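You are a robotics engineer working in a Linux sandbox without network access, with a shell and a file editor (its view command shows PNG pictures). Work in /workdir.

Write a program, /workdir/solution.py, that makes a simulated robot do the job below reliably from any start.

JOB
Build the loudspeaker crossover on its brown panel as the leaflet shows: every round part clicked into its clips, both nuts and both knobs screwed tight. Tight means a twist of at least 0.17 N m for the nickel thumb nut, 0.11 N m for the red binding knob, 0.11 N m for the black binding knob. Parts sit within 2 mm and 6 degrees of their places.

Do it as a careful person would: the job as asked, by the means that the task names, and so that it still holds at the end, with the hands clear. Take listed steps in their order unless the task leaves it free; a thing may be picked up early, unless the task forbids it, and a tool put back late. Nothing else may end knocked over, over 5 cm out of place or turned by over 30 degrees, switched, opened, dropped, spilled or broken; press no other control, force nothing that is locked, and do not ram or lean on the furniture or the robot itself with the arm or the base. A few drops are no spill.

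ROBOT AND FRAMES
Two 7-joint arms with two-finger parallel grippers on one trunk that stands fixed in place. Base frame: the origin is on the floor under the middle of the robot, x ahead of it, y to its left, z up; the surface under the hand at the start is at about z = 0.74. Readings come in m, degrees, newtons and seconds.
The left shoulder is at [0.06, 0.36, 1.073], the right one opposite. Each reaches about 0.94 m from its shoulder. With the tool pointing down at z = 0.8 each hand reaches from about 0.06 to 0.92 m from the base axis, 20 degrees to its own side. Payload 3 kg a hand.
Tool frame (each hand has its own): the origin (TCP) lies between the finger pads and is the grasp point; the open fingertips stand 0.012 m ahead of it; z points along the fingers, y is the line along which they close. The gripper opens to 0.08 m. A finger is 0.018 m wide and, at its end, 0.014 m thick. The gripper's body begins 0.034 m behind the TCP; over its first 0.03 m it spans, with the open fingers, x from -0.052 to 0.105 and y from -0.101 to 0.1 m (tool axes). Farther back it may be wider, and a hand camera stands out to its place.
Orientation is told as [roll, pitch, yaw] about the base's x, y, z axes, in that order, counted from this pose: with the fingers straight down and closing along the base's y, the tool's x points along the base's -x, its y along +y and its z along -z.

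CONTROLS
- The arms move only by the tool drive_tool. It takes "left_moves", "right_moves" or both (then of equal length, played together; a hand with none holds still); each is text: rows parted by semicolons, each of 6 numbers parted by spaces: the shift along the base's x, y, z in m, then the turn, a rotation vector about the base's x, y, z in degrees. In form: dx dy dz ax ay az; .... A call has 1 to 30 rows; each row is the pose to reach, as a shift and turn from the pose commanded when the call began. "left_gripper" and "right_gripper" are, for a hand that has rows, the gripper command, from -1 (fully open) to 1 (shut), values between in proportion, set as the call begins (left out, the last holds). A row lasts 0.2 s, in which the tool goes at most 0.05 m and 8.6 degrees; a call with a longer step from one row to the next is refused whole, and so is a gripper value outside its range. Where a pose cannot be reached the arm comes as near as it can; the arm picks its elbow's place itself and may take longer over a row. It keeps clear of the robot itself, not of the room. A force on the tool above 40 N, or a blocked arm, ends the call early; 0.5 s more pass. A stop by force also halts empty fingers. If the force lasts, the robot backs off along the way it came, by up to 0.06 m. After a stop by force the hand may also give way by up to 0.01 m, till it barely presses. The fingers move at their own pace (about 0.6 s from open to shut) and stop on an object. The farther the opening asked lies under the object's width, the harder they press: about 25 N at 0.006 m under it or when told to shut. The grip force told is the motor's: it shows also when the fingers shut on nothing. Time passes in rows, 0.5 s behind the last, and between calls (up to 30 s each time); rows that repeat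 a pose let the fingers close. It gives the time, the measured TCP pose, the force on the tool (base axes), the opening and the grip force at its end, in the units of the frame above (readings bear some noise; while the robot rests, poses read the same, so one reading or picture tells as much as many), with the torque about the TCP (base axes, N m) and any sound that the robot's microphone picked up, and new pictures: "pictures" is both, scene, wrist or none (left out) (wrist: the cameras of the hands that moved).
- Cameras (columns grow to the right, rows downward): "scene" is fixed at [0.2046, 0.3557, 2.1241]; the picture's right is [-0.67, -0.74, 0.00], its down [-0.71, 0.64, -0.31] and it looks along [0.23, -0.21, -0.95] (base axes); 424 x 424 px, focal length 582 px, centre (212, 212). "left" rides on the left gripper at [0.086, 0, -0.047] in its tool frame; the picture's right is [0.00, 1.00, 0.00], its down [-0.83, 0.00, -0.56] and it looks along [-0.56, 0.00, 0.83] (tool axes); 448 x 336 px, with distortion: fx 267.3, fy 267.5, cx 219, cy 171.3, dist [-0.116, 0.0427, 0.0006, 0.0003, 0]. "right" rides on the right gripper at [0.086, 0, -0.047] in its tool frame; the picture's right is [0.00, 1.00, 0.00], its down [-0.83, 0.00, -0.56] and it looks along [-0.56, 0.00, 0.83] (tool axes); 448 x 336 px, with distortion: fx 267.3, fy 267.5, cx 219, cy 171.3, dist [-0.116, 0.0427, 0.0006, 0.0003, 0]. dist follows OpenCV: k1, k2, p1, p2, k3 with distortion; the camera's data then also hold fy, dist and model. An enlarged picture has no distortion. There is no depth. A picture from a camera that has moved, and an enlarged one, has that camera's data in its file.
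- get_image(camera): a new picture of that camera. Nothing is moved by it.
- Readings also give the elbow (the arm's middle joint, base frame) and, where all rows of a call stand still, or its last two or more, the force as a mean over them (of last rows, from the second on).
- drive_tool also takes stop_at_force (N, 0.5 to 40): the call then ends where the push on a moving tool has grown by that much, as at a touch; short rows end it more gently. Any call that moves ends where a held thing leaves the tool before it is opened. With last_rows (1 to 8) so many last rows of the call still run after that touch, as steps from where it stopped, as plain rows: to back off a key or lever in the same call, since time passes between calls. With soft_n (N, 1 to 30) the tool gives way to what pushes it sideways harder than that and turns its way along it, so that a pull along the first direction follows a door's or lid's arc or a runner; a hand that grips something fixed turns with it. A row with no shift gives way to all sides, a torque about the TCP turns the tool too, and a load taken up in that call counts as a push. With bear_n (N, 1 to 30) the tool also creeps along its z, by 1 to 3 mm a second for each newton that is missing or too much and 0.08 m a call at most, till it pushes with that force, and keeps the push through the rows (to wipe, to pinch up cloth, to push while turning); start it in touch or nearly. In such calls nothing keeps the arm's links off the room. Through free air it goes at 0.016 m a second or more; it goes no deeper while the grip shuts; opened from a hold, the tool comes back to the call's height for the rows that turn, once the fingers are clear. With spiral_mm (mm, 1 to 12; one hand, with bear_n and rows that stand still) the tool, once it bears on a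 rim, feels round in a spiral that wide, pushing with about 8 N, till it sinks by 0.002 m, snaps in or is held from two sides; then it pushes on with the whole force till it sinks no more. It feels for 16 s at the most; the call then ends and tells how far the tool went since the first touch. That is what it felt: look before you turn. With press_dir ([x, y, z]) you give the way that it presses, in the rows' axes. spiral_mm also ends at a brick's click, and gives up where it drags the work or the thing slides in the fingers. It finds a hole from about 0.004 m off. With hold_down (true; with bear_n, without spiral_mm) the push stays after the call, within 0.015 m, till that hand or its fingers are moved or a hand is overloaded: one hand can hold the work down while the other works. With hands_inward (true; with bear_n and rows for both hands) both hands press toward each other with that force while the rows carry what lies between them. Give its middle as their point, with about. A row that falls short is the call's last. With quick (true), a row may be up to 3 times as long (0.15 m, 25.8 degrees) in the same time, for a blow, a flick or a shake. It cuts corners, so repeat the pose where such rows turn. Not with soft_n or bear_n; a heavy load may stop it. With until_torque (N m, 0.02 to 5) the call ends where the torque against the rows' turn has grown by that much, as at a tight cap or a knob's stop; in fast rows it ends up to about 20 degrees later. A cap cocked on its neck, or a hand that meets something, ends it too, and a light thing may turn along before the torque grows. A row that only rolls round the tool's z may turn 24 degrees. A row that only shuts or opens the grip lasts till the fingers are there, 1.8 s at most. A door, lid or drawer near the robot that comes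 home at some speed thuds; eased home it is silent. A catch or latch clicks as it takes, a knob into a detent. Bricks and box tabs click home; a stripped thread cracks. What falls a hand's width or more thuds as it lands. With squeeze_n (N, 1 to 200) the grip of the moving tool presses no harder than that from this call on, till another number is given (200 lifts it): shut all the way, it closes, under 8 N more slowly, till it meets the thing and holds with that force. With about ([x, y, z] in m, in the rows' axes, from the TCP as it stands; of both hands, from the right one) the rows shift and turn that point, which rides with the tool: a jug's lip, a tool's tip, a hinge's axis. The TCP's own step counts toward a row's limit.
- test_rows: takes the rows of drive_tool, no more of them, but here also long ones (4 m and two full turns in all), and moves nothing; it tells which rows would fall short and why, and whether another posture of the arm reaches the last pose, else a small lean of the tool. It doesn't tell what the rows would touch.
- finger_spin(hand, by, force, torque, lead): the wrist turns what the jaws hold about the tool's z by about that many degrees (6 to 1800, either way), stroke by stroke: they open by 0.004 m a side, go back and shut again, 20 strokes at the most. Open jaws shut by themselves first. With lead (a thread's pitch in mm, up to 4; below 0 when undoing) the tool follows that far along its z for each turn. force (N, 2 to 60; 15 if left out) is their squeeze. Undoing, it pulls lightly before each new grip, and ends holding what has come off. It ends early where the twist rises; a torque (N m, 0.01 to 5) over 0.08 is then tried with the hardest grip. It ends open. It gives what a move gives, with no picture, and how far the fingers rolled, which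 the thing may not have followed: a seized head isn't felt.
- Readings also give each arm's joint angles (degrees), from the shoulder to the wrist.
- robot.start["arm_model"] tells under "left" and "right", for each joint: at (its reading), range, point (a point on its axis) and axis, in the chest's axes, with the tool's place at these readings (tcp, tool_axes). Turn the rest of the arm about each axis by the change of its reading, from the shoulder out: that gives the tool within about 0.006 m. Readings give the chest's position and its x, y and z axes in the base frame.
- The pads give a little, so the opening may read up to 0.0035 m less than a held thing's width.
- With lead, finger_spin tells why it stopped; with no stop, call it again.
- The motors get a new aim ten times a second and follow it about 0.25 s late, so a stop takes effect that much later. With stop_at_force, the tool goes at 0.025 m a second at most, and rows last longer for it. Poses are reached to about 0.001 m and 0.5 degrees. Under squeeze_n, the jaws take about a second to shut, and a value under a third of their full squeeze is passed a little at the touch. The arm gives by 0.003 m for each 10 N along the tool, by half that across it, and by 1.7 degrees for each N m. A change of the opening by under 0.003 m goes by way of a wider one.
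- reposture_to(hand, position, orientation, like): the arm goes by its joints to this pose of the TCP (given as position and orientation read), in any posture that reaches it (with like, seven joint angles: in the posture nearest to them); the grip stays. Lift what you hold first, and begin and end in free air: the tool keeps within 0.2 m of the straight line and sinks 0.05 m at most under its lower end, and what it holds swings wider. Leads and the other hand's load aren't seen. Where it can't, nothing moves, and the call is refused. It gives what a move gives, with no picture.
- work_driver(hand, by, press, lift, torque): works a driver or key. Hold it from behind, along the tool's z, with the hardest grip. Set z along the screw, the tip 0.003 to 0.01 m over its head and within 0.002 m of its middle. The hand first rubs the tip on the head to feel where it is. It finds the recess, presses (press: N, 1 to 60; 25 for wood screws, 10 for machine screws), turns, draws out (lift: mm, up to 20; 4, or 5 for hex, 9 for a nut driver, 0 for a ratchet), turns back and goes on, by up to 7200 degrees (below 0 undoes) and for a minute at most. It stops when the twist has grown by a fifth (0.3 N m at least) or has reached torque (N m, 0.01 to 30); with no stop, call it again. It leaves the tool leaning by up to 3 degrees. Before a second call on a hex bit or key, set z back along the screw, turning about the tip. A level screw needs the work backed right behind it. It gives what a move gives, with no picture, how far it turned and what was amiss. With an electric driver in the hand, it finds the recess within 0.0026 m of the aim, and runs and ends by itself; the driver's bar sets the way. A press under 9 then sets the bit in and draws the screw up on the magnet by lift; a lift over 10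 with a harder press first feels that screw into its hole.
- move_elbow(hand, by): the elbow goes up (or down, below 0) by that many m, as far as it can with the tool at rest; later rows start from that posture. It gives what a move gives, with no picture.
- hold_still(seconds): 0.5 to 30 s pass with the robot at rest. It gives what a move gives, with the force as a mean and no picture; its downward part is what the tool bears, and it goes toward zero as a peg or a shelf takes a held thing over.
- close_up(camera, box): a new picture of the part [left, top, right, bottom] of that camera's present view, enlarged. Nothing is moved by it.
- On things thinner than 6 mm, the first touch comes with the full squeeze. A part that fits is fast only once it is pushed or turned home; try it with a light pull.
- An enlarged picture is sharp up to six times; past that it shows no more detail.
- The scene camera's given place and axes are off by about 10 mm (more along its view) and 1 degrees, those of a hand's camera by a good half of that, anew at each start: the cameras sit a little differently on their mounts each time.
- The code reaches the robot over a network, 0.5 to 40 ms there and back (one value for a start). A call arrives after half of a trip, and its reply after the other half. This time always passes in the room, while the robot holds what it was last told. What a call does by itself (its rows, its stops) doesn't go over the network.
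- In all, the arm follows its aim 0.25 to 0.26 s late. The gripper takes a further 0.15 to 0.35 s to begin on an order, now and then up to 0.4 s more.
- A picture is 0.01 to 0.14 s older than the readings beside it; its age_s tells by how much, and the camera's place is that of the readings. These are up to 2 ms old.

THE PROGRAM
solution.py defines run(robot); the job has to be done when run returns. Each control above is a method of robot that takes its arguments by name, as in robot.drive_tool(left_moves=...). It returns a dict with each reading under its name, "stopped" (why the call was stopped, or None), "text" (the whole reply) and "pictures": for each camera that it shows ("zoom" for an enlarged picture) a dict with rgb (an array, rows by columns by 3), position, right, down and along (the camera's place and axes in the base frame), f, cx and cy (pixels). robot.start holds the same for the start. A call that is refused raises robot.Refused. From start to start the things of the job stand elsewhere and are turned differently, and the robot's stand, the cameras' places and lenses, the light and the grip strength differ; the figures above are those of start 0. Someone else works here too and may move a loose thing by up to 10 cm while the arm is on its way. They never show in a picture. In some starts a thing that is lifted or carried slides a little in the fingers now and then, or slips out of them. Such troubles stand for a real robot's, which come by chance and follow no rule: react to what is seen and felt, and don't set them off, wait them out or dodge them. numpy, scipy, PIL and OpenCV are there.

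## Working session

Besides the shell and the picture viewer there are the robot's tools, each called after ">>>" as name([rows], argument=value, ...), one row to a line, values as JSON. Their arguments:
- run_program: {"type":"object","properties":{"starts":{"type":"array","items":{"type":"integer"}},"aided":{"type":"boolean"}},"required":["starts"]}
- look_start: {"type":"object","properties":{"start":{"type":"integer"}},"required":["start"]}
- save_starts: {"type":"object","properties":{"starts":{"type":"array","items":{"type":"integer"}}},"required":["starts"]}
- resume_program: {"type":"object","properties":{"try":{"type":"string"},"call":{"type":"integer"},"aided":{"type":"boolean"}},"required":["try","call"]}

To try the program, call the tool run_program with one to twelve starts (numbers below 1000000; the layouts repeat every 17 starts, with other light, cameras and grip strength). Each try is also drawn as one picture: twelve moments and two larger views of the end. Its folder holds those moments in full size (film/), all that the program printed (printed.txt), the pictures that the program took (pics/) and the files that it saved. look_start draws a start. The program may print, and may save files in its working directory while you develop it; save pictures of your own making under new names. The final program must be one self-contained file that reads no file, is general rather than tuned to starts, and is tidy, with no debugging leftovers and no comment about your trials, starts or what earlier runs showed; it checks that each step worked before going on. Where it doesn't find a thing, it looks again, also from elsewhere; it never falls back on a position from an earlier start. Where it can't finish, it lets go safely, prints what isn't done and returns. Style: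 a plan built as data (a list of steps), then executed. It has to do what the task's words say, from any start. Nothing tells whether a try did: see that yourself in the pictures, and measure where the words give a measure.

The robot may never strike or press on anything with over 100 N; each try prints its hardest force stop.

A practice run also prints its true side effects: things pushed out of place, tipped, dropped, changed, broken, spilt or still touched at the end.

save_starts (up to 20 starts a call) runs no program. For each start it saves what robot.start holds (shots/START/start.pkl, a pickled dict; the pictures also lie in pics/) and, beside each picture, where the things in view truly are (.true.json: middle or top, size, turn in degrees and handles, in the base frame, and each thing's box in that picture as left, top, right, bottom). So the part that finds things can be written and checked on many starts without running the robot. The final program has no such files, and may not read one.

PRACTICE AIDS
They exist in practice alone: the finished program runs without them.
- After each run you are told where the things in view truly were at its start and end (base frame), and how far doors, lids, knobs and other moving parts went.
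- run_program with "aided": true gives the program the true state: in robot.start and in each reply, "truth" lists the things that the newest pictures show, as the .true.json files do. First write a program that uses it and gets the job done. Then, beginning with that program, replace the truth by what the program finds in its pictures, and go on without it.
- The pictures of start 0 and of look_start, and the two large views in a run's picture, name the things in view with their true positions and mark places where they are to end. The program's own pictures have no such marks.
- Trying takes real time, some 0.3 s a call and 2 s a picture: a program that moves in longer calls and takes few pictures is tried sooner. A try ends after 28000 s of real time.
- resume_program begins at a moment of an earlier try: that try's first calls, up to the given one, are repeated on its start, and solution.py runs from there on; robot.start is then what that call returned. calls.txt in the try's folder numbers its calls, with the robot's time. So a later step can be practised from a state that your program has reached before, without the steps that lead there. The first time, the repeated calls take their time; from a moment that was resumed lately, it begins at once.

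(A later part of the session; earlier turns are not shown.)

```bash
cd /workdir; sed -n 84,325p solution.py; tail -20 solution.py; grep -n "#" solution.py | grep -v "# -----" | cut -c1-150
```

```text
def attitude(roll=0.0, pitch=0.0, yaw=0.0):
    return Rotation.from_euler('xyz', [roll, pitch, yaw], degrees=True).as_matrix() @ TOOL_DOWN


def leaning(pose):
    """The tool's axes in a pose [place, lean, yaw]: a yaw about the vertical, then a lean (a level rotation vector)."""
    return Rotation.from_rotvec(pose[3:6], degrees=True).as_matrix() @ attitude(yaw=pose[6])


def lean_and_yaw(axes):
    along = axes[..., 2]
    angle = np.arccos(np.clip(-along[..., 2:], -1, 1))
    lean = np.cross(-UP, along) / np.sinc(angle / np.pi)
    level = Rotation.from_rotvec(-lean).as_matrix() @ axes
    return np.degrees(lean), np.degrees(np.arctan2(-level[..., 0, 1], level[..., 1, 1]))


def turn_between(axes, other):
    return Rotation.from_matrix(other @ axes.T).as_rotvec(degrees=True)


def wrap(degrees):
    return (degrees + 180) % 360 - 180


def angle_between(a, b):
    return math.degrees(math.acos(np.clip(unit(a) @ unit(b), -1, 1)))


def robust_fit(misses, state, prior, slack, spread, rounds=8):
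    """Least squares that heeds little the misses far over spread, and stays within about slack of the prior."""
    for _ in range(rounds):
        now = misses(state)
        slopes = np.stack([(misses(state + 0.01 * nudge) - now) * 100 for nudge in np.diag(slack)], -1)
        weight = 1 / (spread ** 2 + now ** 2)
        step = np.linalg.solve(slopes.T @ (slopes * weight[:, None]) + np.eye(len(state)),
                               -slopes.T @ (weight * now) - (state - prior) / slack)
        state = state + step * slack
        if np.abs(step).max() < 1e-3:
            break
    return state


class View:
    """A picture with its camera; mount is the shift and turn of the camera from its told place."""

    def __init__(self, picture, mount=np.zeros(6)):
        self.rgb = picture['rgb']
        u, _, vt = np.linalg.svd(np.c_[picture['right'], picture['down'], picture['along']])
        self.told_axes, self.told_place = u @ vt, np.array(picture['position'], float)
        self.focal = np.array([picture['f'], picture.get('fy', picture['f'])])
        self.centre = np.array([picture['cx'], picture['cy']]) - 0.5
        self.dist = np.array(picture.get('dist', np.zeros(5)), float)
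        self.size = np.array(self.rgb.shape[1::-1])
        self.remount(mount)

    def remount(self, mount):
        self.axes = self.told_axes @ Rotation.from_rotvec(mount[3:]).as_matrix()
        self.place = self.told_place + self.told_axes @ mount[:3]
        return self

    def pixel(self, points):
        q = (np.asarray(points) - self.place) @ self.axes
        depth = np.maximum(q[..., 2], 1e-4)
        x, y = q[..., 0] / depth, q[..., 1] / depth
        if self.dist.any():
            k1, k2, p1, p2, k3 = self.dist
            r2 = np.minimum(x * x + y * y, 2.0)
            gain = 1 + r2 * (k1 + r2 * (k2 + r2 * k3))
            x, y = (x * gain + 2 * p1 * x * y + p2 * (r2 + 2 * x * x),
                    y * gain + p1 * (r2 + 2 * y * y) + 2 * p2 * x * y)
        return np.stack([x, y], -1) * self.focal + self.centre

    def sight(self, pixels):
        """Lines of sight in the camera's own axes."""
        flat = (np.asarray(pixels, float).reshape(-1, 2) - self.centre) / self.focal
        if self.dist.any() and len(flat):
            flat = cv2.undistortPointsIter(flat[:, None], np.eye(3), self.dist, None, None, (3, 30, 1e-10))[:, 0]
        return np.c_[flat, np.ones(len(flat))]

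    def on_plane(self, sight, z):
        rays = sight @ self.axes.T
        return self.place + rays * ((z - self.place[2]) / rays[:, 2])[:, None]

    def shows(self, pixels, margin=2):
        return ((pixels >= margin) & (pixels <= self.size - 1 - margin)).all(-1)

    def top_view(self, corner, shape, step, z):
        """The plane at height z as a map: rows run along x and columns along y from the corner."""
        x, y = np.meshgrid(corner[0] + step * np.arange(shape[0]), corner[1] + step * np.arange(shape[1]),
                           indexing='ij')
        pixels = self.pixel(np.stack([x, y, np.full_like(x, z)], -1)).astype(np.float32)
        image = cv2.remap(self.rgb, pixels[..., 0], pixels[..., 1], cv2.INTER_LINEAR)
        return image, self.shows(pixels)


def log_colour(rgb):
    """Brightness and two colour differences, on which a colour cast acts as a plain offset."""
    r, g, b = np.moveaxis(np.log(np.asarray(rgb, np.float32) + 8), -1, 0)
    return np.stack([(r + g + b) / 3, r - g, b - g], -1)


# ---------------------------------------------------------------- the panel

def panel_to_base(panel, points):
    """Points [ahead, left, up] in mm from the middle of the panel's face; panel is [x, y, z, yaw]."""
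    return panel[:3] + (np.asarray(points, float) * MM) @ turn(UP, math.degrees(panel[3])).T


def base_to_panel(panel, points):
    return (np.asarray(points) - panel[:3]) @ turn(UP, math.degrees(panel[3])) / MM


def printed_lines():
    """Points on the white outlines of the panel's print, and their normals."""
    points, normals = [], []
    for a, b, radius in RINGS:
        for t in np.linspace(0, 2 * np.pi, int(2 * radius), endpoint=False):
            points.append([a + radius * math.cos(t), b + radius * math.sin(t), 0])
            normals.append([math.cos(t), math.sin(t), 0])
    for a, b, width, length, _ in BARS[:-1]:
        for side in (-1, 1):
            for t in np.linspace(2 - length / 2, length / 2 - 2, 10):
                points.append([a + side * (width / 2 - 0.13), b + t, 0])
                normals.append([side, 0, 0])
            for t in np.linspace(1.5 - width / 2, width / 2 - 1.5, 4):
                points.append([a + t, b + side * (length / 2 - 0.1), 0])
                normals.append([0, side, 0])
    return np.array(points), np.array(normals, float)


LINE_POINTS, LINE_NORMALS = printed_lines()


def panel_sketch():
    """The panel from above at 1 mm a pixel, with some of the table round it."""
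    sketch = np.full((321, 321, 3), (80, 115, 145), np.uint8)

    def box(a, b, width, length, colour):
        cv2.rectangle(sketch, (round(160 + b - length / 2), round(160 + a - width / 2)),
                      (round(160 + b + length / 2), round(160 + a + width / 2)), colour, -1)

    box(0, 0, *PANEL_SIZE[:2], (92, 64, 55))
    for a, b, width, length, colour in BARS:
        box(a, b, width, length, colour)
        for side in (-1, 1):
            box(a, b + side * (length / 2 + 6), 2.2 * width, 8, (125, 128, 138))
    for (a, b, radius), colour in zip(RINGS[2:], [(170, 45, 50), (42, 45, 52)]):
        cv2.circle(sketch, (160 + b, 160 + a), round(radius), colour, -1)
    return sketch


def spot_panel(view):
    """Rough place of the panel in one picture: (match, [x, y, z, yaw], apparent scale)."""
    z = TABLE_Z + PANEL_SIZE[2] * MM
    sketch = cv2.GaussianBlur(panel_sketch(), (0, 0), 1)

    def best_match(corner, shape, step, yaws, scales):
        image, seen = view.top_view(corner, shape, step, z)
        image[~seen] = (80, 115, 145)
        image = cv2.GaussianBlur(log_colour(image) * np.float32([0.4, 1, 1]), (0, 0), 1)
        best = (-1.0,)
        for yaw in yaws:
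            c, s = abs(math.cos(math.radians(yaw))), abs(math.sin(math.radians(yaw)))
            half = np.ceil(np.array([135 * c + 90 * s, 90 * c + 135 * s]) * MM / step).astype(int)
            for scale in scales:
                warp = cv2.getRotationMatrix2D((160, 160), yaw, scale * MM / step)
                warp[:, 2] += half - 160
                model = cv2.warpAffine(sketch, warp, tuple(2 * half + 1), borderMode=cv2.BORDER_REPLICATE)
                model = cv2.GaussianBlur(log_colour(model) * np.float32([0.4, 1, 1]), (0, 0), 1)
                _, score, _, at = cv2.minMaxLoc(cv2.matchTemplate(image, model, cv2.TM_CCOEFF_NORMED))
                if score > best[0]:
                    best = (score, np.add(corner, (at + half)[::-1] * step), yaw, scale)
        return best

    _, middle, yaw, _ = best_match((0.15, -0.7), (220, 350), 4 * MM, np.arange(-180, 180, 5.0), [1.0])
    score, middle, yaw, scale = best_match(middle - 0.19, (254, 254), 1.5 * MM, yaw + np.arange(-4, 4.1, 1),
                                           np.arange(0.88, 1.13, 0.02))
    return score, np.r_[middle, z, math.radians(yaw)], scale


def find_lines(view, panel, reach):
    """Which points of the printed outlines the view shows within reach (mm), and their lines of sight."""
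    light = gaussian_filter(view.rgb.min(2).astype(np.float32), 0.7)
    offsets = np.arange(-reach - 1, reach + 1, 0.1)
    pixels = view.pixel(panel_to_base(panel, LINE_POINTS[:, None] + offsets[:, None] * LINE_NORMALS[:, None]))
    profile = map_coordinates(light, [pixels[..., 1], pixels[..., 0]], order=3)
    inner = profile[:, 8:-8]
    ridge = np.minimum(inner - profile[:, :-16], inner - profile[:, 16:])
    rows, peak = np.arange(len(ridge)), ridge.argmax(1)
    good = view.shows(pixels).all(1) & (ridge[rows, peak] > 10) & (peak > 1) & (peak < ridge.shape[1] - 2)
    crest = 2 * inner - profile[:, 5:-11] - profile[:, 11:-5]
    near = np.abs(np.arange(ridge.shape[1]) - peak[:, None]) <= 3
    peak = np.where(near, crest, -1e9).argmax(1).clip(1, ridge.shape[1] - 2)
    a, b, c = (crest[rows, peak + k] for k in (-1, 0, 1))
    offset = offsets[peak + 8] + 0.1 * np.clip(0.5 * (a - c) / (a - 2 * b + c - 1e-9), -1, 1)
    found = view.pixel(panel_to_base(panel, LINE_POINTS + offset[:, None] * LINE_NORMALS))
    return np.flatnonzero(good), view.sight(found[good])


def line_misses(view, panel, lines):
    which, sight = lines
    points = base_to_panel(panel, view.on_plane(sight, panel[2]))
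    return ((points - LINE_POINTS[which]) * LINE_NORMALS[which]).sum(1)


def line_shift(views, panel, reach):
    """The shift of the panel, up to reach (mm), that best lays its outlines on those in the views."""
    step, half = 0.5 * MM, 200 + 2 * reach
    ridges = np.zeros((2 * half + 1, 2 * (half + 100) + 1), np.float32)
    corner = panel[:2] - np.array([half, half + 100]) * step
    if abs(math.sin(panel[3])) > 0.1:
        ridges = np.zeros((2 * half + 241,) * 2, np.float32)
        corner = panel[:2] - (half + 120) * step
    for view in views:
        image, seen = view.top_view(corner, ridges.shape, step, panel[2])
        thin = cv2.morphologyEx(image.min(2), cv2.MORPH_TOPHAT, np.ones((4, 4), np.uint8))
        ridges = np.maximum(ridges, np.minimum(thin, 30) * seen)
    ridges = cv2.GaussianBlur(ridges, (0, 0), 1.5) - cv2.GaussianBlur(ridges, (0, 0), 6)
    at = np.rint((panel_to_base(panel, LINE_POINTS)[:, :2] - corner) / step).astype(int)
    score = sum(ridges[a - 2 * reach:a + 2 * reach + 1, b - 2 * reach:b + 2 * reach + 1] for a, b in at)
    return np.r_[(np.array(np.unravel_index(score.argmax(), score.shape)) - 2 * reach) * step, 0, 0]


def fit_lines(views, lines, prior, slack, state, spread):
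    """Fits [panel, mount] to outlines that were found; returns it with the misses in mm."""
    def misses(x):
        return np.concatenate([line_misses(view.remount(x[4:]), x[:4], found) for view, found in zip(views, lines)])

    state = robust_fit(misses, state, prior, slack, spread)
    return state, np.abs(misses(state))


def lock_on_panel(views, panel, mount, reach):
    """Finds the print in views from one place; returns the outlines found in each."""
    prior = np.r_[panel + line_shift(views, panel, reach), mount]
    slack = np.r_[0.01, 0.01, 0.005, 0.02, 1e-7 * np.ones(3), 0.01, 0.01, 1e-7]
    state = prior
    for width in (3, 1.5, 1):
        lines = [find_lines(view.remount(state[4:]), state[:4], width) for view in views]
        state, _ = fit_lines(views, lines, prior, slack, state, 0.2 * width)
    for view in views:
def squared(held):
    """A part, in the tool frame, as the pads set it when they shut."""
    axis = held.axis if abs(held.axis[1]) > 0.7 else unit(held.axis * [1, 0, 1])
    return replace(held, centre=held.centre * [1, 0, 1], axis=axis)


def run(robot):
    bench, turns = Bench(robot), 2 * len(PLAN)
    try:
        bench.get_bearings()
        while bench.to_do() and turns:
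            bench.carry_out(bench.to_do()[0])
            turns -= 1
            if not bench.to_do():
                bench.review()
    except MISHAPS as error:
        print('Stopped: %s.' % error)
    bench.withdraw()
    left = [step.kind.name for step in bench.to_do()]
    print('Not done: %s.' % ', '.join(left) if left else 'The crossover is built.')
23:# The workplace. What is seen on the table but not recognised is taken to stand UNKNOWN_HEIGHT high.
28:# The panel and its print, in mm from its middle: rings (ahead, left, radius), bars (ahead, left, width, length, RGB).
36:# The arms: their give (m for each N), the wrist's build and reach, and poses of the left one, mirrored for the right.
42:# Where the cameras look from: (mm aside, distance, lean) to calibrate, (ahead, outward, yaw) to survey and to search.
51:# Grades of a match with the pictures, forces in N, the threads in m, and the cost of a pose that must not be taken.
58:# The surveys for a missing part: the least match that is followed up, and whether refuted finds count again.
61:# What is heard when a part clicks in, comes unclicked or falls far.
69:# A fit can also fail outright, on pictures that show nothing of use.
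620:# Colours as (brightness, red less green, blue less green) on the scale of log_colour, and how far each may stray.
956:# For each action: how askew a part may be held (degrees), how high (mm) and aslant it may look in its place, and
957:# what is then true of it.
962:# The cradles on the tray, which the fingers must keep off: the part that each is made for, and its spot in mm.
1329:# Points on the hand in mm of the tool frame; a finger's y counts outward from its pad.
```

```bash
cd /workdir && md5sum solution.py && python3 dev/lint.py && wc -l solution.py
```

```text
67c36c33c3be254e182b64d49757a4be  solution.py
2127 solution.py
```

>>> run_program(starts=[129,130,131,132,133,134,135,136])

```text
start 129: the program ran to its end; ended at 1548 s after 1477 calls; force stops 1, the hardest at 40 N; side effects: none; picture: runs/039_start129/film.png
truly, at the start (base frame, m): large air coil middle [0.725, -0.25, 0.762], turned 110.0 degrees; clamp disc middle [0.607, -0.213, 0.762], turned -90.0 degrees; small air coil middle [0.692, -0.137, 0.75], turned 37.0 degrees; clamp disc middle [0.607, -0.301, 0.762], turned -90.0 degrees; red post collar middle [0.435, -0.131, 0.744], turned 152.0 degrees; black post collar middle [0.568, -0.363, 0.744], turned 166.0 degrees; green power resistor middle [0.75, 0.305, 0.747], turned -160.0 degrees; blue film capacitor middle [0.736, -0.039, 0.748], turned -34.0 degrees; white speaker fuse middle [0.534, 0.232, 0.759], turned -156.0 degrees; yellow film capacitor middle [0.418, 0.21, 0.753], turned -165.0 degrees; red tweeter capacitor middle [0.412, 0.362, 0.75], turned 45.0 degrees; green power resistor middle [0.694, 0.189, 0.759], turned -55.0 degrees; iron-cored coil middle [0.725, 0.108, 0.752],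 turned -88.0 degrees; nickel thumb nut middle [0.414, -0.004, 0.747], turned -79.0 degrees; nickel thumb nut middle [0.504, -0.356, 0.747], turned -91.0 degrees; red binding knob middle [0.418, -0.267, 0.749], turned -14.0 degrees
truly, at the end (base frame, m): large air coil middle [0.606, 0.077, 0.767], turned 121.0 degrees; clamp disc middle [0.606, 0.077, 0.782], turned -94.0 degrees; small air coil middle [0.609, -0.003, 0.764], turned 5.0 degrees; clamp disc middle [0.609, -0.003, 0.776], turned -79.0 degrees; red post collar middle [0.614, -0.07, 0.758], turned 2.0 degrees; black post collar middle [0.614, -0.117, 0.758], turned 80.0 degrees; green power resistor middle [0.532, -0.096, 0.766], turned 90.0 degrees; blue film capacitor middle [0.501, -0.009, 0.767], turned 90.0 degrees; white speaker fuse middle [0.495, -0.096, 0.766], turned -90.0 degrees; yellow film capacitor middle [0.545, 0.076, 0.772], turned -90.0 degrees; red tweeter capacitor middle [0.549, -0.011, 0.769], turned -90.0 degrees; green power resistor middle [0.569, -0.097, 0.766], turned -90.0 degrees; iron-cored coil middle [0.498, 0.076, 0.771], turned -90.0 degrees; nickel thumb nut middle [0.606, 0.078, 0.792], turned 79.0 degrees; nickel thumb nut middle [0.609, -0.002, 0.786], turned 1.0 degrees; red binding knob middle [0.615, -0.07, 0.771], turned 168.0 degrees
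Trying again: the fingers shut to 0 mm, not on the white speaker fuse.
The white speaker fuse is in its clips.
The green power resistor is in its clips.
The green power resistor is in its clips.
The blue film capacitor is in its clips.
The red tweeter capacitor is in its clips.
A part has come unclicked; pressing on the iron-cored coil.
The iron-cored coil is in its clips.
The yellow film capacitor is in its clips.
The black post collar is down on its post.
The red post collar is down on its post.
The black binding knob is screwed tight.
The red binding knob is screwed tight.
The large air coil is down on its post.
Trying again: the right arm lost what it held.
The small air coil is down on its post.
The clamp disc is down on its post.
The clamp disc is down on its post.
The nickel thumb nut is screwed tight.
The nickel thumb nut is screwed tight.
The crossover is built.

start 130: the program ran to its end; ended at 1803 s after 1705 calls; force stops 0; side effects: none; picture: runs/039_start130/film.png
truly, at the start (base frame, m): large air coil middle [0.805, -0.261, 0.753], turned -8.0 degrees; clamp disc middle [0.657, -0.113, 0.762], turned -90.0 degrees; small air coil middle [0.588, -0.094, 0.762], turned 3.0 degrees; clamp disc middle [0.657, -0.201, 0.762], turned -90.0 degrees; red post collar middle [0.47, -0.133, 0.744], turned 168.0 degrees; black post collar middle [0.456, 0.091, 0.744], turned -12.0 degrees; green power resistor middle [0.533, 0.449, 0.747], turned 66.0 degrees; blue film capacitor middle [0.682, 0.458, 0.748], turned 112.0 degrees; white speaker fuse middle [0.498, 0.199, 0.747], turned 103.0 degrees; yellow film capacitor middle [0.749, -0.029, 0.753], turned -34.0 degrees; red tweeter capacitor middle [0.742, 0.209, 0.75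], turned -111.0 degrees; green power resistor middle [0.624, 0.412, 0.759], turned 158.0 degrees; iron-cored coil middle [0.735, 0.327, 0.764], turned 28.0 degrees; nickel thumb nut middle [0.649, -0.263, 0.747], turned -95.0 degrees; nickel thumb nut middle [0.642, -0.073, 0.759], turned 90.0 degrees; red binding knob middle [0.822, -0.144, 0.749], turned 161.0 degrees
truly, at the end (base frame, m): large air coil middle [0.656, 0.178, 0.767], turned -62.0 degrees; clamp disc middle [0.655, 0.177, 0.782], turned 10.0 degrees; small air coil middle [0.66, 0.097, 0.764], turned 18.0 degrees; clamp disc middle [0.659, 0.097, 0.776], turned -105.0 degrees; red post collar middle [0.665, 0.029, 0.758], turned 31.0 degrees; black post collar middle [0.665, -0.017, 0.758], turned -177.0 degrees; green power resistor middle [0.582, 0.003, 0.766], turned 90.0 degrees; blue film capacitor middle [0.551, 0.089, 0.767], turned 90.0 degrees; white speaker fuse middle [0.545, 0.004, 0.766], turned 90.0 degrees; yellow film capacitor middle [0.595, 0.176, 0.772], turned -90.0 degrees; red tweeter capacitor middle [0.599, 0.089, 0.769], turned -90.0 degrees; green power resistor middle [0.619, 0.003, 0.766], turned 90.0 degrees; iron-cored coil middle [0.548, 0.176, 0.771], turned 90.0 degrees; nickel thumb nut middle [0.659, 0.097, 0.786], turned -32.0 degrees; nickel thumb nut middle [0.656, 0.177, 0.792], turned -112.0 degrees; red binding knob middle [0.665, 0.029, 0.771], turned -52.0 degrees
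The white speaker fuse is in its clips.
The green power resistor is in its clips.
The green power resistor is in its clips.
The blue film capacitor is in its clips.
The red tweeter capacitor is in its clips.
The iron-cored coil is in its clips.
The yellow film capacitor is in its clips.
Trying again: the fingers shut to 0 mm, not on the black post collar.
Trying again: the black post collar is not where it was seen.
The black post collar is down on its post.
The red post collar is down on its post.
The black binding knob is screwed tight.
Trying again: the right arm lost what it held.
The red binding knob is screwed tight.
The large air coil is down on its post.
The small air coil is down on its post.
The clamp disc is down on its post.
The clamp disc is down on its post.
The nickel thumb nut is screwed tight.
Trying again: the right arm lost what it held.
The nickel thumb nut is screwed tight.
The crossover is built.

start 131: the program ran to its end; ended at 1901 s after 1754 calls; force stops 0; side effects: none; picture: runs/039_start131/film.png
truly, at the start (base frame, m): large air coil middle [0.768, 0.053, 0.753], turned -73.0 degrees; clamp disc middle [0.657, -0.063, 0.762], turned -90.0 degrees; small air coil middle [0.772, -0.218, 0.75], turned -70.0 degrees; clamp disc middle [0.657, -0.151, 0.762], turned -90.0 degrees; red post collar middle [0.384, 0.013, 0.744], turned 4.0 degrees; black post collar middle [0.797, -0.099, 0.744], turned -21.0 degrees; green power resistor middle [0.477, 0.472, 0.747], turned -113.0 degrees; blue film capacitor middle [0.701, 0.304, 0.76], turned -137.0 degrees; white speaker fuse middle [0.828, 0.455, 0.747], turned 85.0 degrees; yellow film capacitor middle [0.801, 0.425, 0.753], turned 76.0 degrees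; red tweeter capacitor middle [0.789, 0.285, 0.75], turned 0.0 degrees; green power resistor middle [0.458, 0.31, 0.747], turned 5.0 degrees; iron-cored coil middle [0.483, 0.373, 0.752], turned 140.0 degrees; nickel thumb nut middle [0.559, -0.202, 0.747], turned -175.0 degrees; nickel thumb nut middle [0.622, -0.227, 0.747], turned 16.0 degrees; red binding knob middle [0.471, -0.061, 0.749], turned 10.0 degrees
truly, at the end (base frame, m): large air coil middle [0.657, 0.228, 0.767], turned -74.0 degrees; clamp disc middle [0.656, 0.229, 0.782], turned -94.0 degrees; small air coil middle [0.661, 0.149, 0.764], turned -20.0 degrees; clamp disc middle [0.661, 0.149, 0.776], turned -90.0 degrees; red post collar middle [0.666, 0.081, 0.758], turned -100.0 degrees; black post collar middle [0.666, 0.035, 0.758], turned -20.0 degrees; green power resistor middle [0.62, 0.055, 0.766], turned -90.0 degrees; blue film capacitor middle [0.552, 0.14, 0.767], turned -90.0 degrees; white speaker fuse middle [0.546, 0.054, 0.766], turned -90.0 degrees; yellow film capacitor middle [0.595, 0.227, 0.772], turned 90.0 degrees; red tweeter capacitor middle [0.6, 0.141, 0.769], turned -90.0 degrees; green power resistor middle [0.583, 0.054, 0.766], turned -90.0 degrees; iron-cored coil middle [0.548, 0.227, 0.771], turned 90.0 degrees; nickel thumb nut middle [0.66, 0.149, 0.786], turned 89.0 degrees; red binding knob middle [0.666, 0.081, 0.771], turned -154.0 degrees; black binding knob middle [0.666, 0.035, 0.771], turned -104.0 degrees
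Trying again: the white speaker fuse is not where it was seen.
Trying again: the white speaker fuse is not where it was seen.
Trying again: the white speaker fuse is not where it was seen.
The white speaker fuse is in its clips.
The green power resistor is in its clips.
The green power resistor is in its clips.
The blue film capacitor is in its clips.
The red tweeter capacitor is in its clips.
The iron-cored coil is in its clips.
The yellow film capacitor is in its clips.
The black post collar is down on its post.
The red post collar is down on its post.
The black binding knob is screwed tight.
The red binding knob is screwed tight.
The large air coil is down on its post.
The small air coil is down on its post.
The clamp disc is down on its post.
The clamp disc is down on its post.
The nickel thumb nut is screwed tight.
The nickel thumb nut is screwed tight.
The crossover is built.

start 132: the program ran to its end; ended at 1589 s after 1463 calls; force stops 0; side effects: none; picture: runs/039_start132/film.png
truly, at the start (base frame, m): large air coil middle [0.764, -0.041, 0.753], turned 150.0 degrees; clamp disc middle [0.657, -0.113, 0.762], turned -90.0 degrees; small air coil middle [0.803, -0.255, 0.75], turned -31.0 degrees; clamp disc middle [0.657, -0.201, 0.762], turned -90.0 degrees; red post collar middle [0.757, 0.025, 0.744], turned -85.0 degrees; black post collar middle [0.735, -0.107, 0.756], turned -33.0 degrees; green power resistor middle [0.738, 0.278, 0.759], turned 138.0 degrees; blue film capacitor middle [0.794, 0.194, 0.748], turned -176.0 degrees; white speaker fuse middle [0.762, 0.347, 0.759], turned 66.0 degrees; yellow film capacitor middle [0.521, 0.46, 0.753], turned 26.0 degrees; red tweeter capacitor middle [0.629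, 0.453, 0.75], turned 95.0 degrees; green power resistor middle [0.725, 0.456, 0.747], turned -149.0 degrees; iron-cored coil middle [0.545, 0.371, 0.764], turned -4.0 degrees; nickel thumb nut middle [0.648, -0.267, 0.747], turned 82.0 degrees; nickel thumb nut middle [0.554, -0.218, 0.759], turned -113.0 degrees; red binding knob middle [0.709, -0.17, 0.761], turned 127.0 degrees
truly, at the end (base frame, m): large air coil middle [0.656, 0.176, 0.767], turned 150.0 degrees; clamp disc middle [0.656, 0.176, 0.782], turned -90.0 degrees; small air coil middle [0.66, 0.095, 0.764], turned -46.0 degrees; clamp disc middle [0.66, 0.096, 0.776], turned -162.0 degrees; red post collar middle [0.665, 0.028, 0.758], turned -1.0 degrees; black post collar middle [0.664, -0.018, 0.758], turned -45.0 degrees; green power resistor middle [0.619, 0.002, 0.767], turned 90.0 degrees; blue film capacitor middle [0.551, 0.088, 0.767], turned 90.0 degrees; white speaker fuse middle [0.545, 0.002, 0.766], turned 90.0 degrees; yellow film capacitor middle [0.595, 0.174, 0.772], turned -90.0 degrees; red tweeter capacitor middle [0.599, 0.088, 0.769], turned 90.0 degrees; green power resistor middle [0.582, 0.002, 0.766], turned 90.0 degrees; iron-cored coil middle [0.548, 0.175, 0.771], turned 90.0 degrees; nickel thumb nut middle [0.66, 0.096, 0.786], turned -156.0 degrees; nickel thumb nut middle [0.656, 0.176, 0.792], turned 81.0 degrees; red binding knob middle [0.665, 0.028, 0.771], turned -4.0 degrees
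The white speaker fuse is in its clips.
The green power resistor is in its clips.
The green power resistor is in its clips.
The blue film capacitor is in its clips.
The red tweeter capacitor is in its clips.
The iron-cored coil is in its clips.
The yellow film capacitor is in its clips.
The black post collar is down on its post.
The red post collar is down on its post.
The black binding knob is screwed tight.
The red binding knob is screwed tight.
The large air coil is down on its post.
The small air coil is down on its post.
The clamp disc is down on its post.
The clamp disc is down on its post.
The nickel thumb nut is screwed tight.
The nickel thumb nut is screwed tight.
The crossover is built.

start 133: the program ran to its end; ended at 1634 s after 1551 calls; force stops 0; side effects: none; picture: runs/039_start133/film.png
truly, at the start (base frame, m): large air coil middle [0.457, 0.06, 0.753], turned -127.0 degrees; clamp disc middle [0.657, -0.113, 0.762], turned -90.0 degrees; small air coil middle [0.717, -0.107, 0.762], turned 99.0 degrees; clamp disc middle [0.657, -0.201, 0.762], turned -90.0 degrees; red post collar middle [0.779, -0.035, 0.744], turned -79.0 degrees; black post collar middle [0.757, 0.201, 0.744], turned -85.0 degrees; green power resistor middle [0.783, 0.391, 0.747], turned -109.0 degrees; blue film capacitor middle [0.577, 0.334, 0.76], turned -176.0 degrees; white speaker fuse middle [0.528, 0.36, 0.759], turned 77.0 degrees; yellow film capacitor middle [0.632, 0.464, 0.753], turned 1.0 degrees; red tweeter capacitor middle [0.452, 0.371, 0.75], turned 15.0 degrees; green power resistor middle [0.518, 0.46, 0.747], turned 14.0 degrees; iron-cored coil middle [0.691, 0.462, 0.752], turned 22.0 degrees; nickel thumb nut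 middle [0.797, -0.22, 0.747], turned -128.0 degrees; nickel thumb nut middle [0.537, -0.228, 0.759], turned -164.0 degrees; red binding knob middle [0.498, -0.117, 0.749], turned -4.0 degrees
truly, at the end (base frame, m): large air coil middle [0.656, 0.177, 0.767], turned -132.0 degrees; clamp disc middle [0.656, 0.177, 0.782], turned -80.0 degrees; small air coil middle [0.66, 0.097, 0.764], turned -42.0 degrees; red post collar middle [0.666, 0.029, 0.758], turned -27.0 degrees; black post collar middle [0.665, -0.017, 0.758], turned -1.0 degrees; green power resistor middle [0.62, 0.004, 0.766], turned -90.0 degrees; blue film capacitor middle [0.552, 0.089, 0.767], turned 90.0 degrees; white speaker fuse middle [0.546, 0.003, 0.766], turned 90.0 degrees; yellow film capacitor middle [0.595, 0.175, 0.772], turned -90.0 degrees; red tweeter capacitor middle [0.6, 0.089, 0.769], turned -90.0 degrees; green power resistor middle [0.583, 0.003, 0.766], turned -90.0 degrees; iron-cored coil middle [0.548, 0.176, 0.771], turned -90.0 degrees; nickel thumb nut middle [0.66, 0.097, 0.786], turned -91.0 degrees; nickel thumb nut middle [0.656, 0.177, 0.792], turned 52.0 degrees; red binding knob middle [0.666, 0.029, 0.771], turned -163.0 degrees; black binding knob middle [0.666, -0.017, 0.771], turned 31.0 degrees
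The white speaker fuse is in its clips.
The green power resistor is in its clips.
The green power resistor is in its clips.
The blue film capacitor is in its clips.
The red tweeter capacitor is in its clips.
The iron-cored coil is in its clips.
The yellow film capacitor is in its clips.
The black post collar is down on its post.
The red post collar is down on its post.
The black binding knob is screwed tight.
The red binding knob is screwed tight.
The large air coil is down on its post.
The small air coil is down on its post.
The clamp disc is down on its post.
The clamp disc is down on its post.
The nickel thumb nut is screwed tight.
Trying again: the right arm lost what it held.
The nickel thumb nut is screwed tight.
The crossover is built.

start 134: the program ran to its end; ended at 1533 s after 1456 calls; force stops 0; side effects: none; picture: runs/039_start134/film.png
truly, at the start (base frame, m): large air coil middle [0.749, -0.278, 0.753], turned -167.0 degrees; clamp disc middle [0.607, -0.163, 0.762], turned -90.0 degrees; small air coil middle [0.518, -0.211, 0.762], turned -126.0 degrees; clamp disc middle [0.607, -0.251, 0.762], turned -90.0 degrees; red post collar middle [0.813, -0.218, 0.744], turned 15.0 degrees; black post collar middle [0.719, 0.074, 0.744], turned -152.0 degrees; green power resistor middle [0.734, 0.233, 0.747], turned -75.0 degrees; blue film capacitor middle [0.439, 0.35, 0.748], turned 178.0 degrees; white speaker fuse middle [0.407, 0.148, 0.747], turned -8.0 degrees; yellow film capacitor middle [0.563, 0.242, 0.769], turned -90.0 degrees; red tweeter capacitor middle [0.676, 0.203, 0.762], turned -114.0 degrees; green power resistor middle [0.546, 0.397, 0.747], turned 93.0 degrees; iron-cored coil middle [0.437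, 0.249, 0.752], turned -86.0 degrees; nickel thumb nut middle [0.409, -0.197, 0.747], turned -35.0 degrees; nickel thumb nut middle [0.73, -0.118, 0.747], turned 160.0 degrees; red binding knob middle [0.519, -0.312, 0.749], turned -77.0 degrees
truly, at the end (base frame, m): large air coil middle [0.606, 0.126, 0.767], turned 79.0 degrees; clamp disc middle [0.607, 0.127, 0.782], turned -100.0 degrees; small air coil middle [0.61, 0.046, 0.764], turned 109.0 degrees; clamp disc middle [0.61, 0.046, 0.776], turned 165.0 degrees; red post collar middle [0.615, -0.022, 0.758], turned -31.0 degrees; black post collar middle [0.614, -0.068, 0.758], turned 179.0 degrees; green power resistor middle [0.569, -0.048, 0.766], turned -91.0 degrees; blue film capacitor middle [0.502, 0.039, 0.767], turned 89.0 degrees; white speaker fuse middle [0.495, -0.046, 0.766], turned -91.0 degrees; yellow film capacitor middle [0.546, 0.124, 0.772], turned -91.0 degrees; red tweeter capacitor middle [0.55, 0.038, 0.769], turned -91.0 degrees; green power resistor middle [0.532, -0.048, 0.766], turned 89.0 degrees; iron-cored coil middle [0.499, 0.125, 0.771], turned -90.0 degrees; nickel thumb nut middle [0.61, 0.046, 0.786], turned 29.0 degrees; nickel thumb nut middle [0.607, 0.126, 0.792], turned -47.0 degrees; red binding knob middle [0.615, -0.022, 0.771], turned 37.0 degrees
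The white speaker fuse is in its clips.
The green power resistor is in its clips.
The green power resistor is in its clips.
The blue film capacitor is in its clips.
The red tweeter capacitor is in its clips.
The iron-cored coil is in its clips.
The yellow film capacitor is in its clips.
The black post collar is down on its post.
The red post collar is down on its post.
The black binding knob is screwed tight.
The red binding knob is screwed tight.
The large air coil is down on its post.
The small air coil is down on its post.
The clamp disc is down on its post.
The clamp disc is down on its post.
The nickel thumb nut is screwed tight.
The nickel thumb nut is screwed tight.
The crossover is built.

start 135: the program ran to its end; ended at 1666 s after 1557 calls; force stops 0; side effects: none; picture: runs/039_start135/film.png
truly, at the start (base frame, m): large air coil middle [0.775, -0.314, 0.753], turned -168.0 degrees; clamp disc middle [0.477, -0.223, 0.762], turned -90.0 degrees; small air coil middle [0.539, -0.327, 0.762], turned -104.0 degrees; clamp disc middle [0.477, -0.311, 0.762], turned -90.0 degrees; red post collar middle [0.336, -0.299, 0.749], turned 96.0 degrees; black post collar middle [0.736, -0.116, 0.744], turned -48.0 degrees; green power resistor middle [0.425, -0.007, 0.747], turned 30.0 degrees; blue film capacitor middle [0.782, 0.275, 0.748], turned 44.0 degrees; white speaker fuse middle [0.701, 0.095, 0.747], turned -81.0 degrees; yellow film capacitor middle [0.752, -0.015, 0.753], turned 94.0 degrees; red tweeter capacitor middle [0.594, 0.33, 0.762], turned 92.0 degrees; green power resistor middle [0.43, 0.219, 0.747], turned -111.0 degrees; iron-cored coil middle [0.677, 0.353, 0.752], turned 19.0 degrees; nickel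 thumb nut middle [0.374, -0.341, 0.759], turned -129.0 degrees; nickel thumb nut middle [0.423, -0.228, 0.759], turned 55.0 degrees; red binding knob middle [0.771, -0.255, 0.749], turned -17.0 degrees
truly, at the end (base frame, m): large air coil middle [0.605, 0.076, 0.767], turned -167.0 degrees; clamp disc middle [0.605, 0.076, 0.782], turned -65.0 degrees; small air coil middle [0.608, -0.004, 0.764], turned -95.0 degrees; clamp disc middle [0.608, -0.004, 0.776], turned -71.0 degrees; red post collar middle [0.613, -0.073, 0.758], turned 102.0 degrees; black post collar middle [0.612, -0.118, 0.758], turned -48.0 degrees; green power resistor middle [0.53, -0.097, 0.766], turned 89.0 degrees; blue film capacitor middle [0.5, -0.011, 0.767], turned -91.0 degrees; white speaker fuse middle [0.493, -0.096, 0.766], turned -91.0 degrees; yellow film capacitor middle [0.544, 0.074, 0.772], turned 89.0 degrees; red tweeter capacitor middle [0.548, -0.011, 0.769], turned 89.0 degrees; green power resistor middle [0.567, -0.098, 0.766], turned -91.0 degrees; nickel thumb nut middle [0.608, -0.004, 0.786], turned 41.0 degrees; nickel thumb nut middle [0.605, 0.076, 0.792], turned -124.0 degrees; red binding knob middle [0.613, -0.072, 0.771], turned 112.0 degrees; black binding knob middle [0.613, -0.118, 0.771], turned -4.0 degrees
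Trying again: the white speaker fuse is not where it was seen.
The white speaker fuse is in its clips.
The green power resistor is in its clips.
The green power resistor is in its clips.
The blue film capacitor is in its clips.
The red tweeter capacitor is in its clips.
The iron-cored coil is in its clips.
The yellow film capacitor is in its clips.
The black post collar is down on its post.
The red post collar is down on its post.
The black binding knob is screwed tight.
The red binding knob is screwed tight.
The large air coil is down on its post.
The small air coil is down on its post.
The clamp disc is down on its post.
The clamp disc is down on its post.
The nickel thumb nut is screwed tight.
The nickel thumb nut is screwed tight.
The crossover is built.

start 136: the program ran to its end; ended at 1932 s after 1852 calls; force stops 0; side effects: none; picture: runs/039_start136/film.png
truly, at the start (base frame, m): large air coil middle [0.677, -0.163, 0.765], turned -90.0 degrees; clamp disc middle [0.607, -0.163, 0.762], turned -90.0 degrees; small air coil middle [0.43, -0.216, 0.75], turned 150.0 degrees; clamp disc middle [0.607, -0.251, 0.762], turned -90.0 degrees; red post collar middle [0.511, -0.241, 0.756], turned 110.0 degrees; black post collar middle [0.795, -0.261, 0.744], turned 165.0 degrees; green power resistor middle [0.575, 0.411, 0.747], turned 48.0 degrees; blue film capacitor middle [0.752, 0.387, 0.748], turned -126.0 degrees; white speaker fuse middle [0.546, 0.295, 0.759], turned 112.0 degrees; yellow film capacitor middle [0.433, 0.229, 0.753], turned -109.0 degrees; red tweeter capacitor middle [0.742, 0.25, 0.75], turned 49.0 degrees; green power resistor middle [0.625, 0.397, 0.747], turned 60.0 degrees; iron-cored coil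 middle [0.71, 0.151, 0.752], turned 62.0 degrees; nickel thumb nut middle [0.69, 0.032, 0.747], turned 47.0 degrees; nickel thumb nut middle [0.472, -0.302, 0.747], turned 122.0 degrees; red binding knob middle [0.717, -0.301, 0.749], turned 81.0 degrees
truly, at the end (base frame, m): large air coil middle [0.605, 0.123, 0.767], turned -80.0 degrees; clamp disc middle [0.605, 0.123, 0.782], turned -80.0 degrees; small air coil middle [0.607, 0.043, 0.764], turned 34.0 degrees; clamp disc middle [0.607, 0.043, 0.776], turned -86.0 degrees; red post collar middle [0.611, -0.025, 0.758], turned 103.0 degrees; black post collar middle [0.609, -0.071, 0.758], turned 103.0 degrees; green power resistor middle [0.564, -0.05, 0.766], turned -92.0 degrees; blue film capacitor middle [0.499, 0.038, 0.767], turned -92.0 degrees; white speaker fuse middle [0.49, -0.048, 0.766], turned 88.0 degrees; yellow film capacitor middle [0.545, 0.123, 0.772], turned -92.0 degrees; red tweeter capacitor middle [0.547, 0.037, 0.769], turned 88.0 degrees; green power resistor middle [0.527, -0.049, 0.766], turned 88.0 degrees; iron-cored coil middle [0.498, 0.125, 0.771], turned 88.0 degrees; nickel thumb nut middle [0.606, 0.123, 0.792], turned -121.0 degrees; nickel thumb nut middle [0.607, 0.043, 0.786], turned -110.0 degrees; red binding knob middle [0.611, -0.025, 0.771], turned 163.0 degrees
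Trying again: the left arm lost what it held.
Trying again: the fingers shut to 0 mm, not on the white speaker fuse.
Trying again: the fingers shut to 0 mm, not on the white speaker fuse.
Trying again: the fingers shut to 0 mm, not on the white speaker fuse.
Trying again: the left arm lost what it held.
The white speaker fuse is in its clips.
The green power resistor is in its clips.
Trying again: the fingers met something beside the green power resistor.
The green power resistor is in its clips.
The blue film capacitor is in its clips.
The red tweeter capacitor is in its clips.
The iron-cored coil is in its clips.
The yellow film capacitor is in its clips.
The black post collar is down on its post.
The red post collar is down on its post.
The black binding knob is screwed tight.
The red binding knob is screwed tight.
The large air coil is down on its post.
Trying again: the right arm lost what it held.
The small air coil is down on its post.
The clamp disc is down on its post.
The clamp disc is down on its post.
The nickel thumb nut is screwed tight.
The nickel thumb nut is screwed tight.
The crossover is built.
```

```bash
cd /workdir && cat dev/ends.py | head -50 && python3 dev/ends.py runs/039_start* && cat dev/resid.py && head -3 /tmp/ends038.txt; ls runs/039_start129; grep -n -i -E "force|stop" runs/039_start129/calls.txt | head -20
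```

```text
import sys; sys.path.insert(0,'/workdir/dev')
from data import *
import json, os
def station(files):
    tiles=[]
    for f in files:
        p=json.load(open(f[:-3]+'json')); p={k:(np.array(v) if isinstance(v,list) else v) for k,v in p.items()}; p['rgb']=cv2.imread(f)[...,::-1].copy()
        tiles.append(S.View(p))
    return S.joined(tiles)[0]
ims=[]
for d in sys.argv[1:]:
    fs=sorted(glob.glob(d+'/pics/*_zoom.png'),key=lambda f:int(os.path.basename(f).split('_')[0]))
    v=station(fs[-4:]); im=cv2.resize(v.rgb,(640,int(640*v.rgb.shape[0]/v.rgb.shape[1])))[:400].copy()
    im=cv2.copyMakeBorder(im,0,400-len(im),0,0,cv2.BORDER_CONSTANT)
    cv2.putText(im,d[-3:],(8,28),0,1,(255,255,0),2); ims.append(im)
while len(ims)%3: ims.append(ims[0]*0)
cv2.imwrite('/workdir/v/a.png',np.vstack([np.hstack(ims[i:i+3]) for i in range(0,len(ims),3)])[...,::-1])
import sys; sys.path.insert(0,'/workdir/dev')
from data import *
def resid(name,pts):
    p=np.array(pts,float).reshape(-1,3); seats=np.array([[*s.spot,754+s.base+1000*(s.kind.radius if s.kind.rod else s.kind.length/2)] for s in S.PLAN])
    from scipy.optimize import least_squares
    def res(x):
        c,s=np.cos(x[2]),np.sin(x[2]); q=np.c_[seats[:,:2]@np.array([[c,s],[-s,c]])+x[:2],seats[:,2]]
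        d=p[:,None]-q; return d[np.arange(len(p)),np.linalg.norm(d,axis=2).argmin(1)]
    best=min((least_squares(lambda x:res(x).ravel(),[*(p[0,:2]-s[:2]),0]) for s in seats),key=lambda r:r.cost)
    d=np.linalg.norm(res(best.x),axis=1); print(name,len(p),'parts, worst %.1f mm, panel yaw %.1f'%(d.max(),np.degrees(best.x[2])))
for line in open(sys.argv[1]):
    n,*v=line.split(); resid(n,v)
120 607 176 767 608 176 782 611 96 764 611 96 776 616 28 758 616 -18 758 533 2 766 503 89 767 496 3 766 547 174 772 551 88 769 570 2 766 500 175 771 608 176 792 611 96 786 616 28 771
121 606 126 767 606 126 782 610 46 764 610 46 776 616 -21 758 616 -67 758 570 -48 766 502 38 767 496 -48 766 550 38 769 533 -48 766 498 125 771 606 126 792 610 46 786 616 -22 771 616 -68 771
122 655 228 767 655 228 782 659 147 764 659 148 776 665 80 758 666 34 758 583 54 766 552 140 767 546 54 766 594 226 772 600 140 769 620 53 766 547 226 771 655 228 792 660 148 786 666 80 771
calls.txt
film
film.png
pics
printed.txt
solution.py
```

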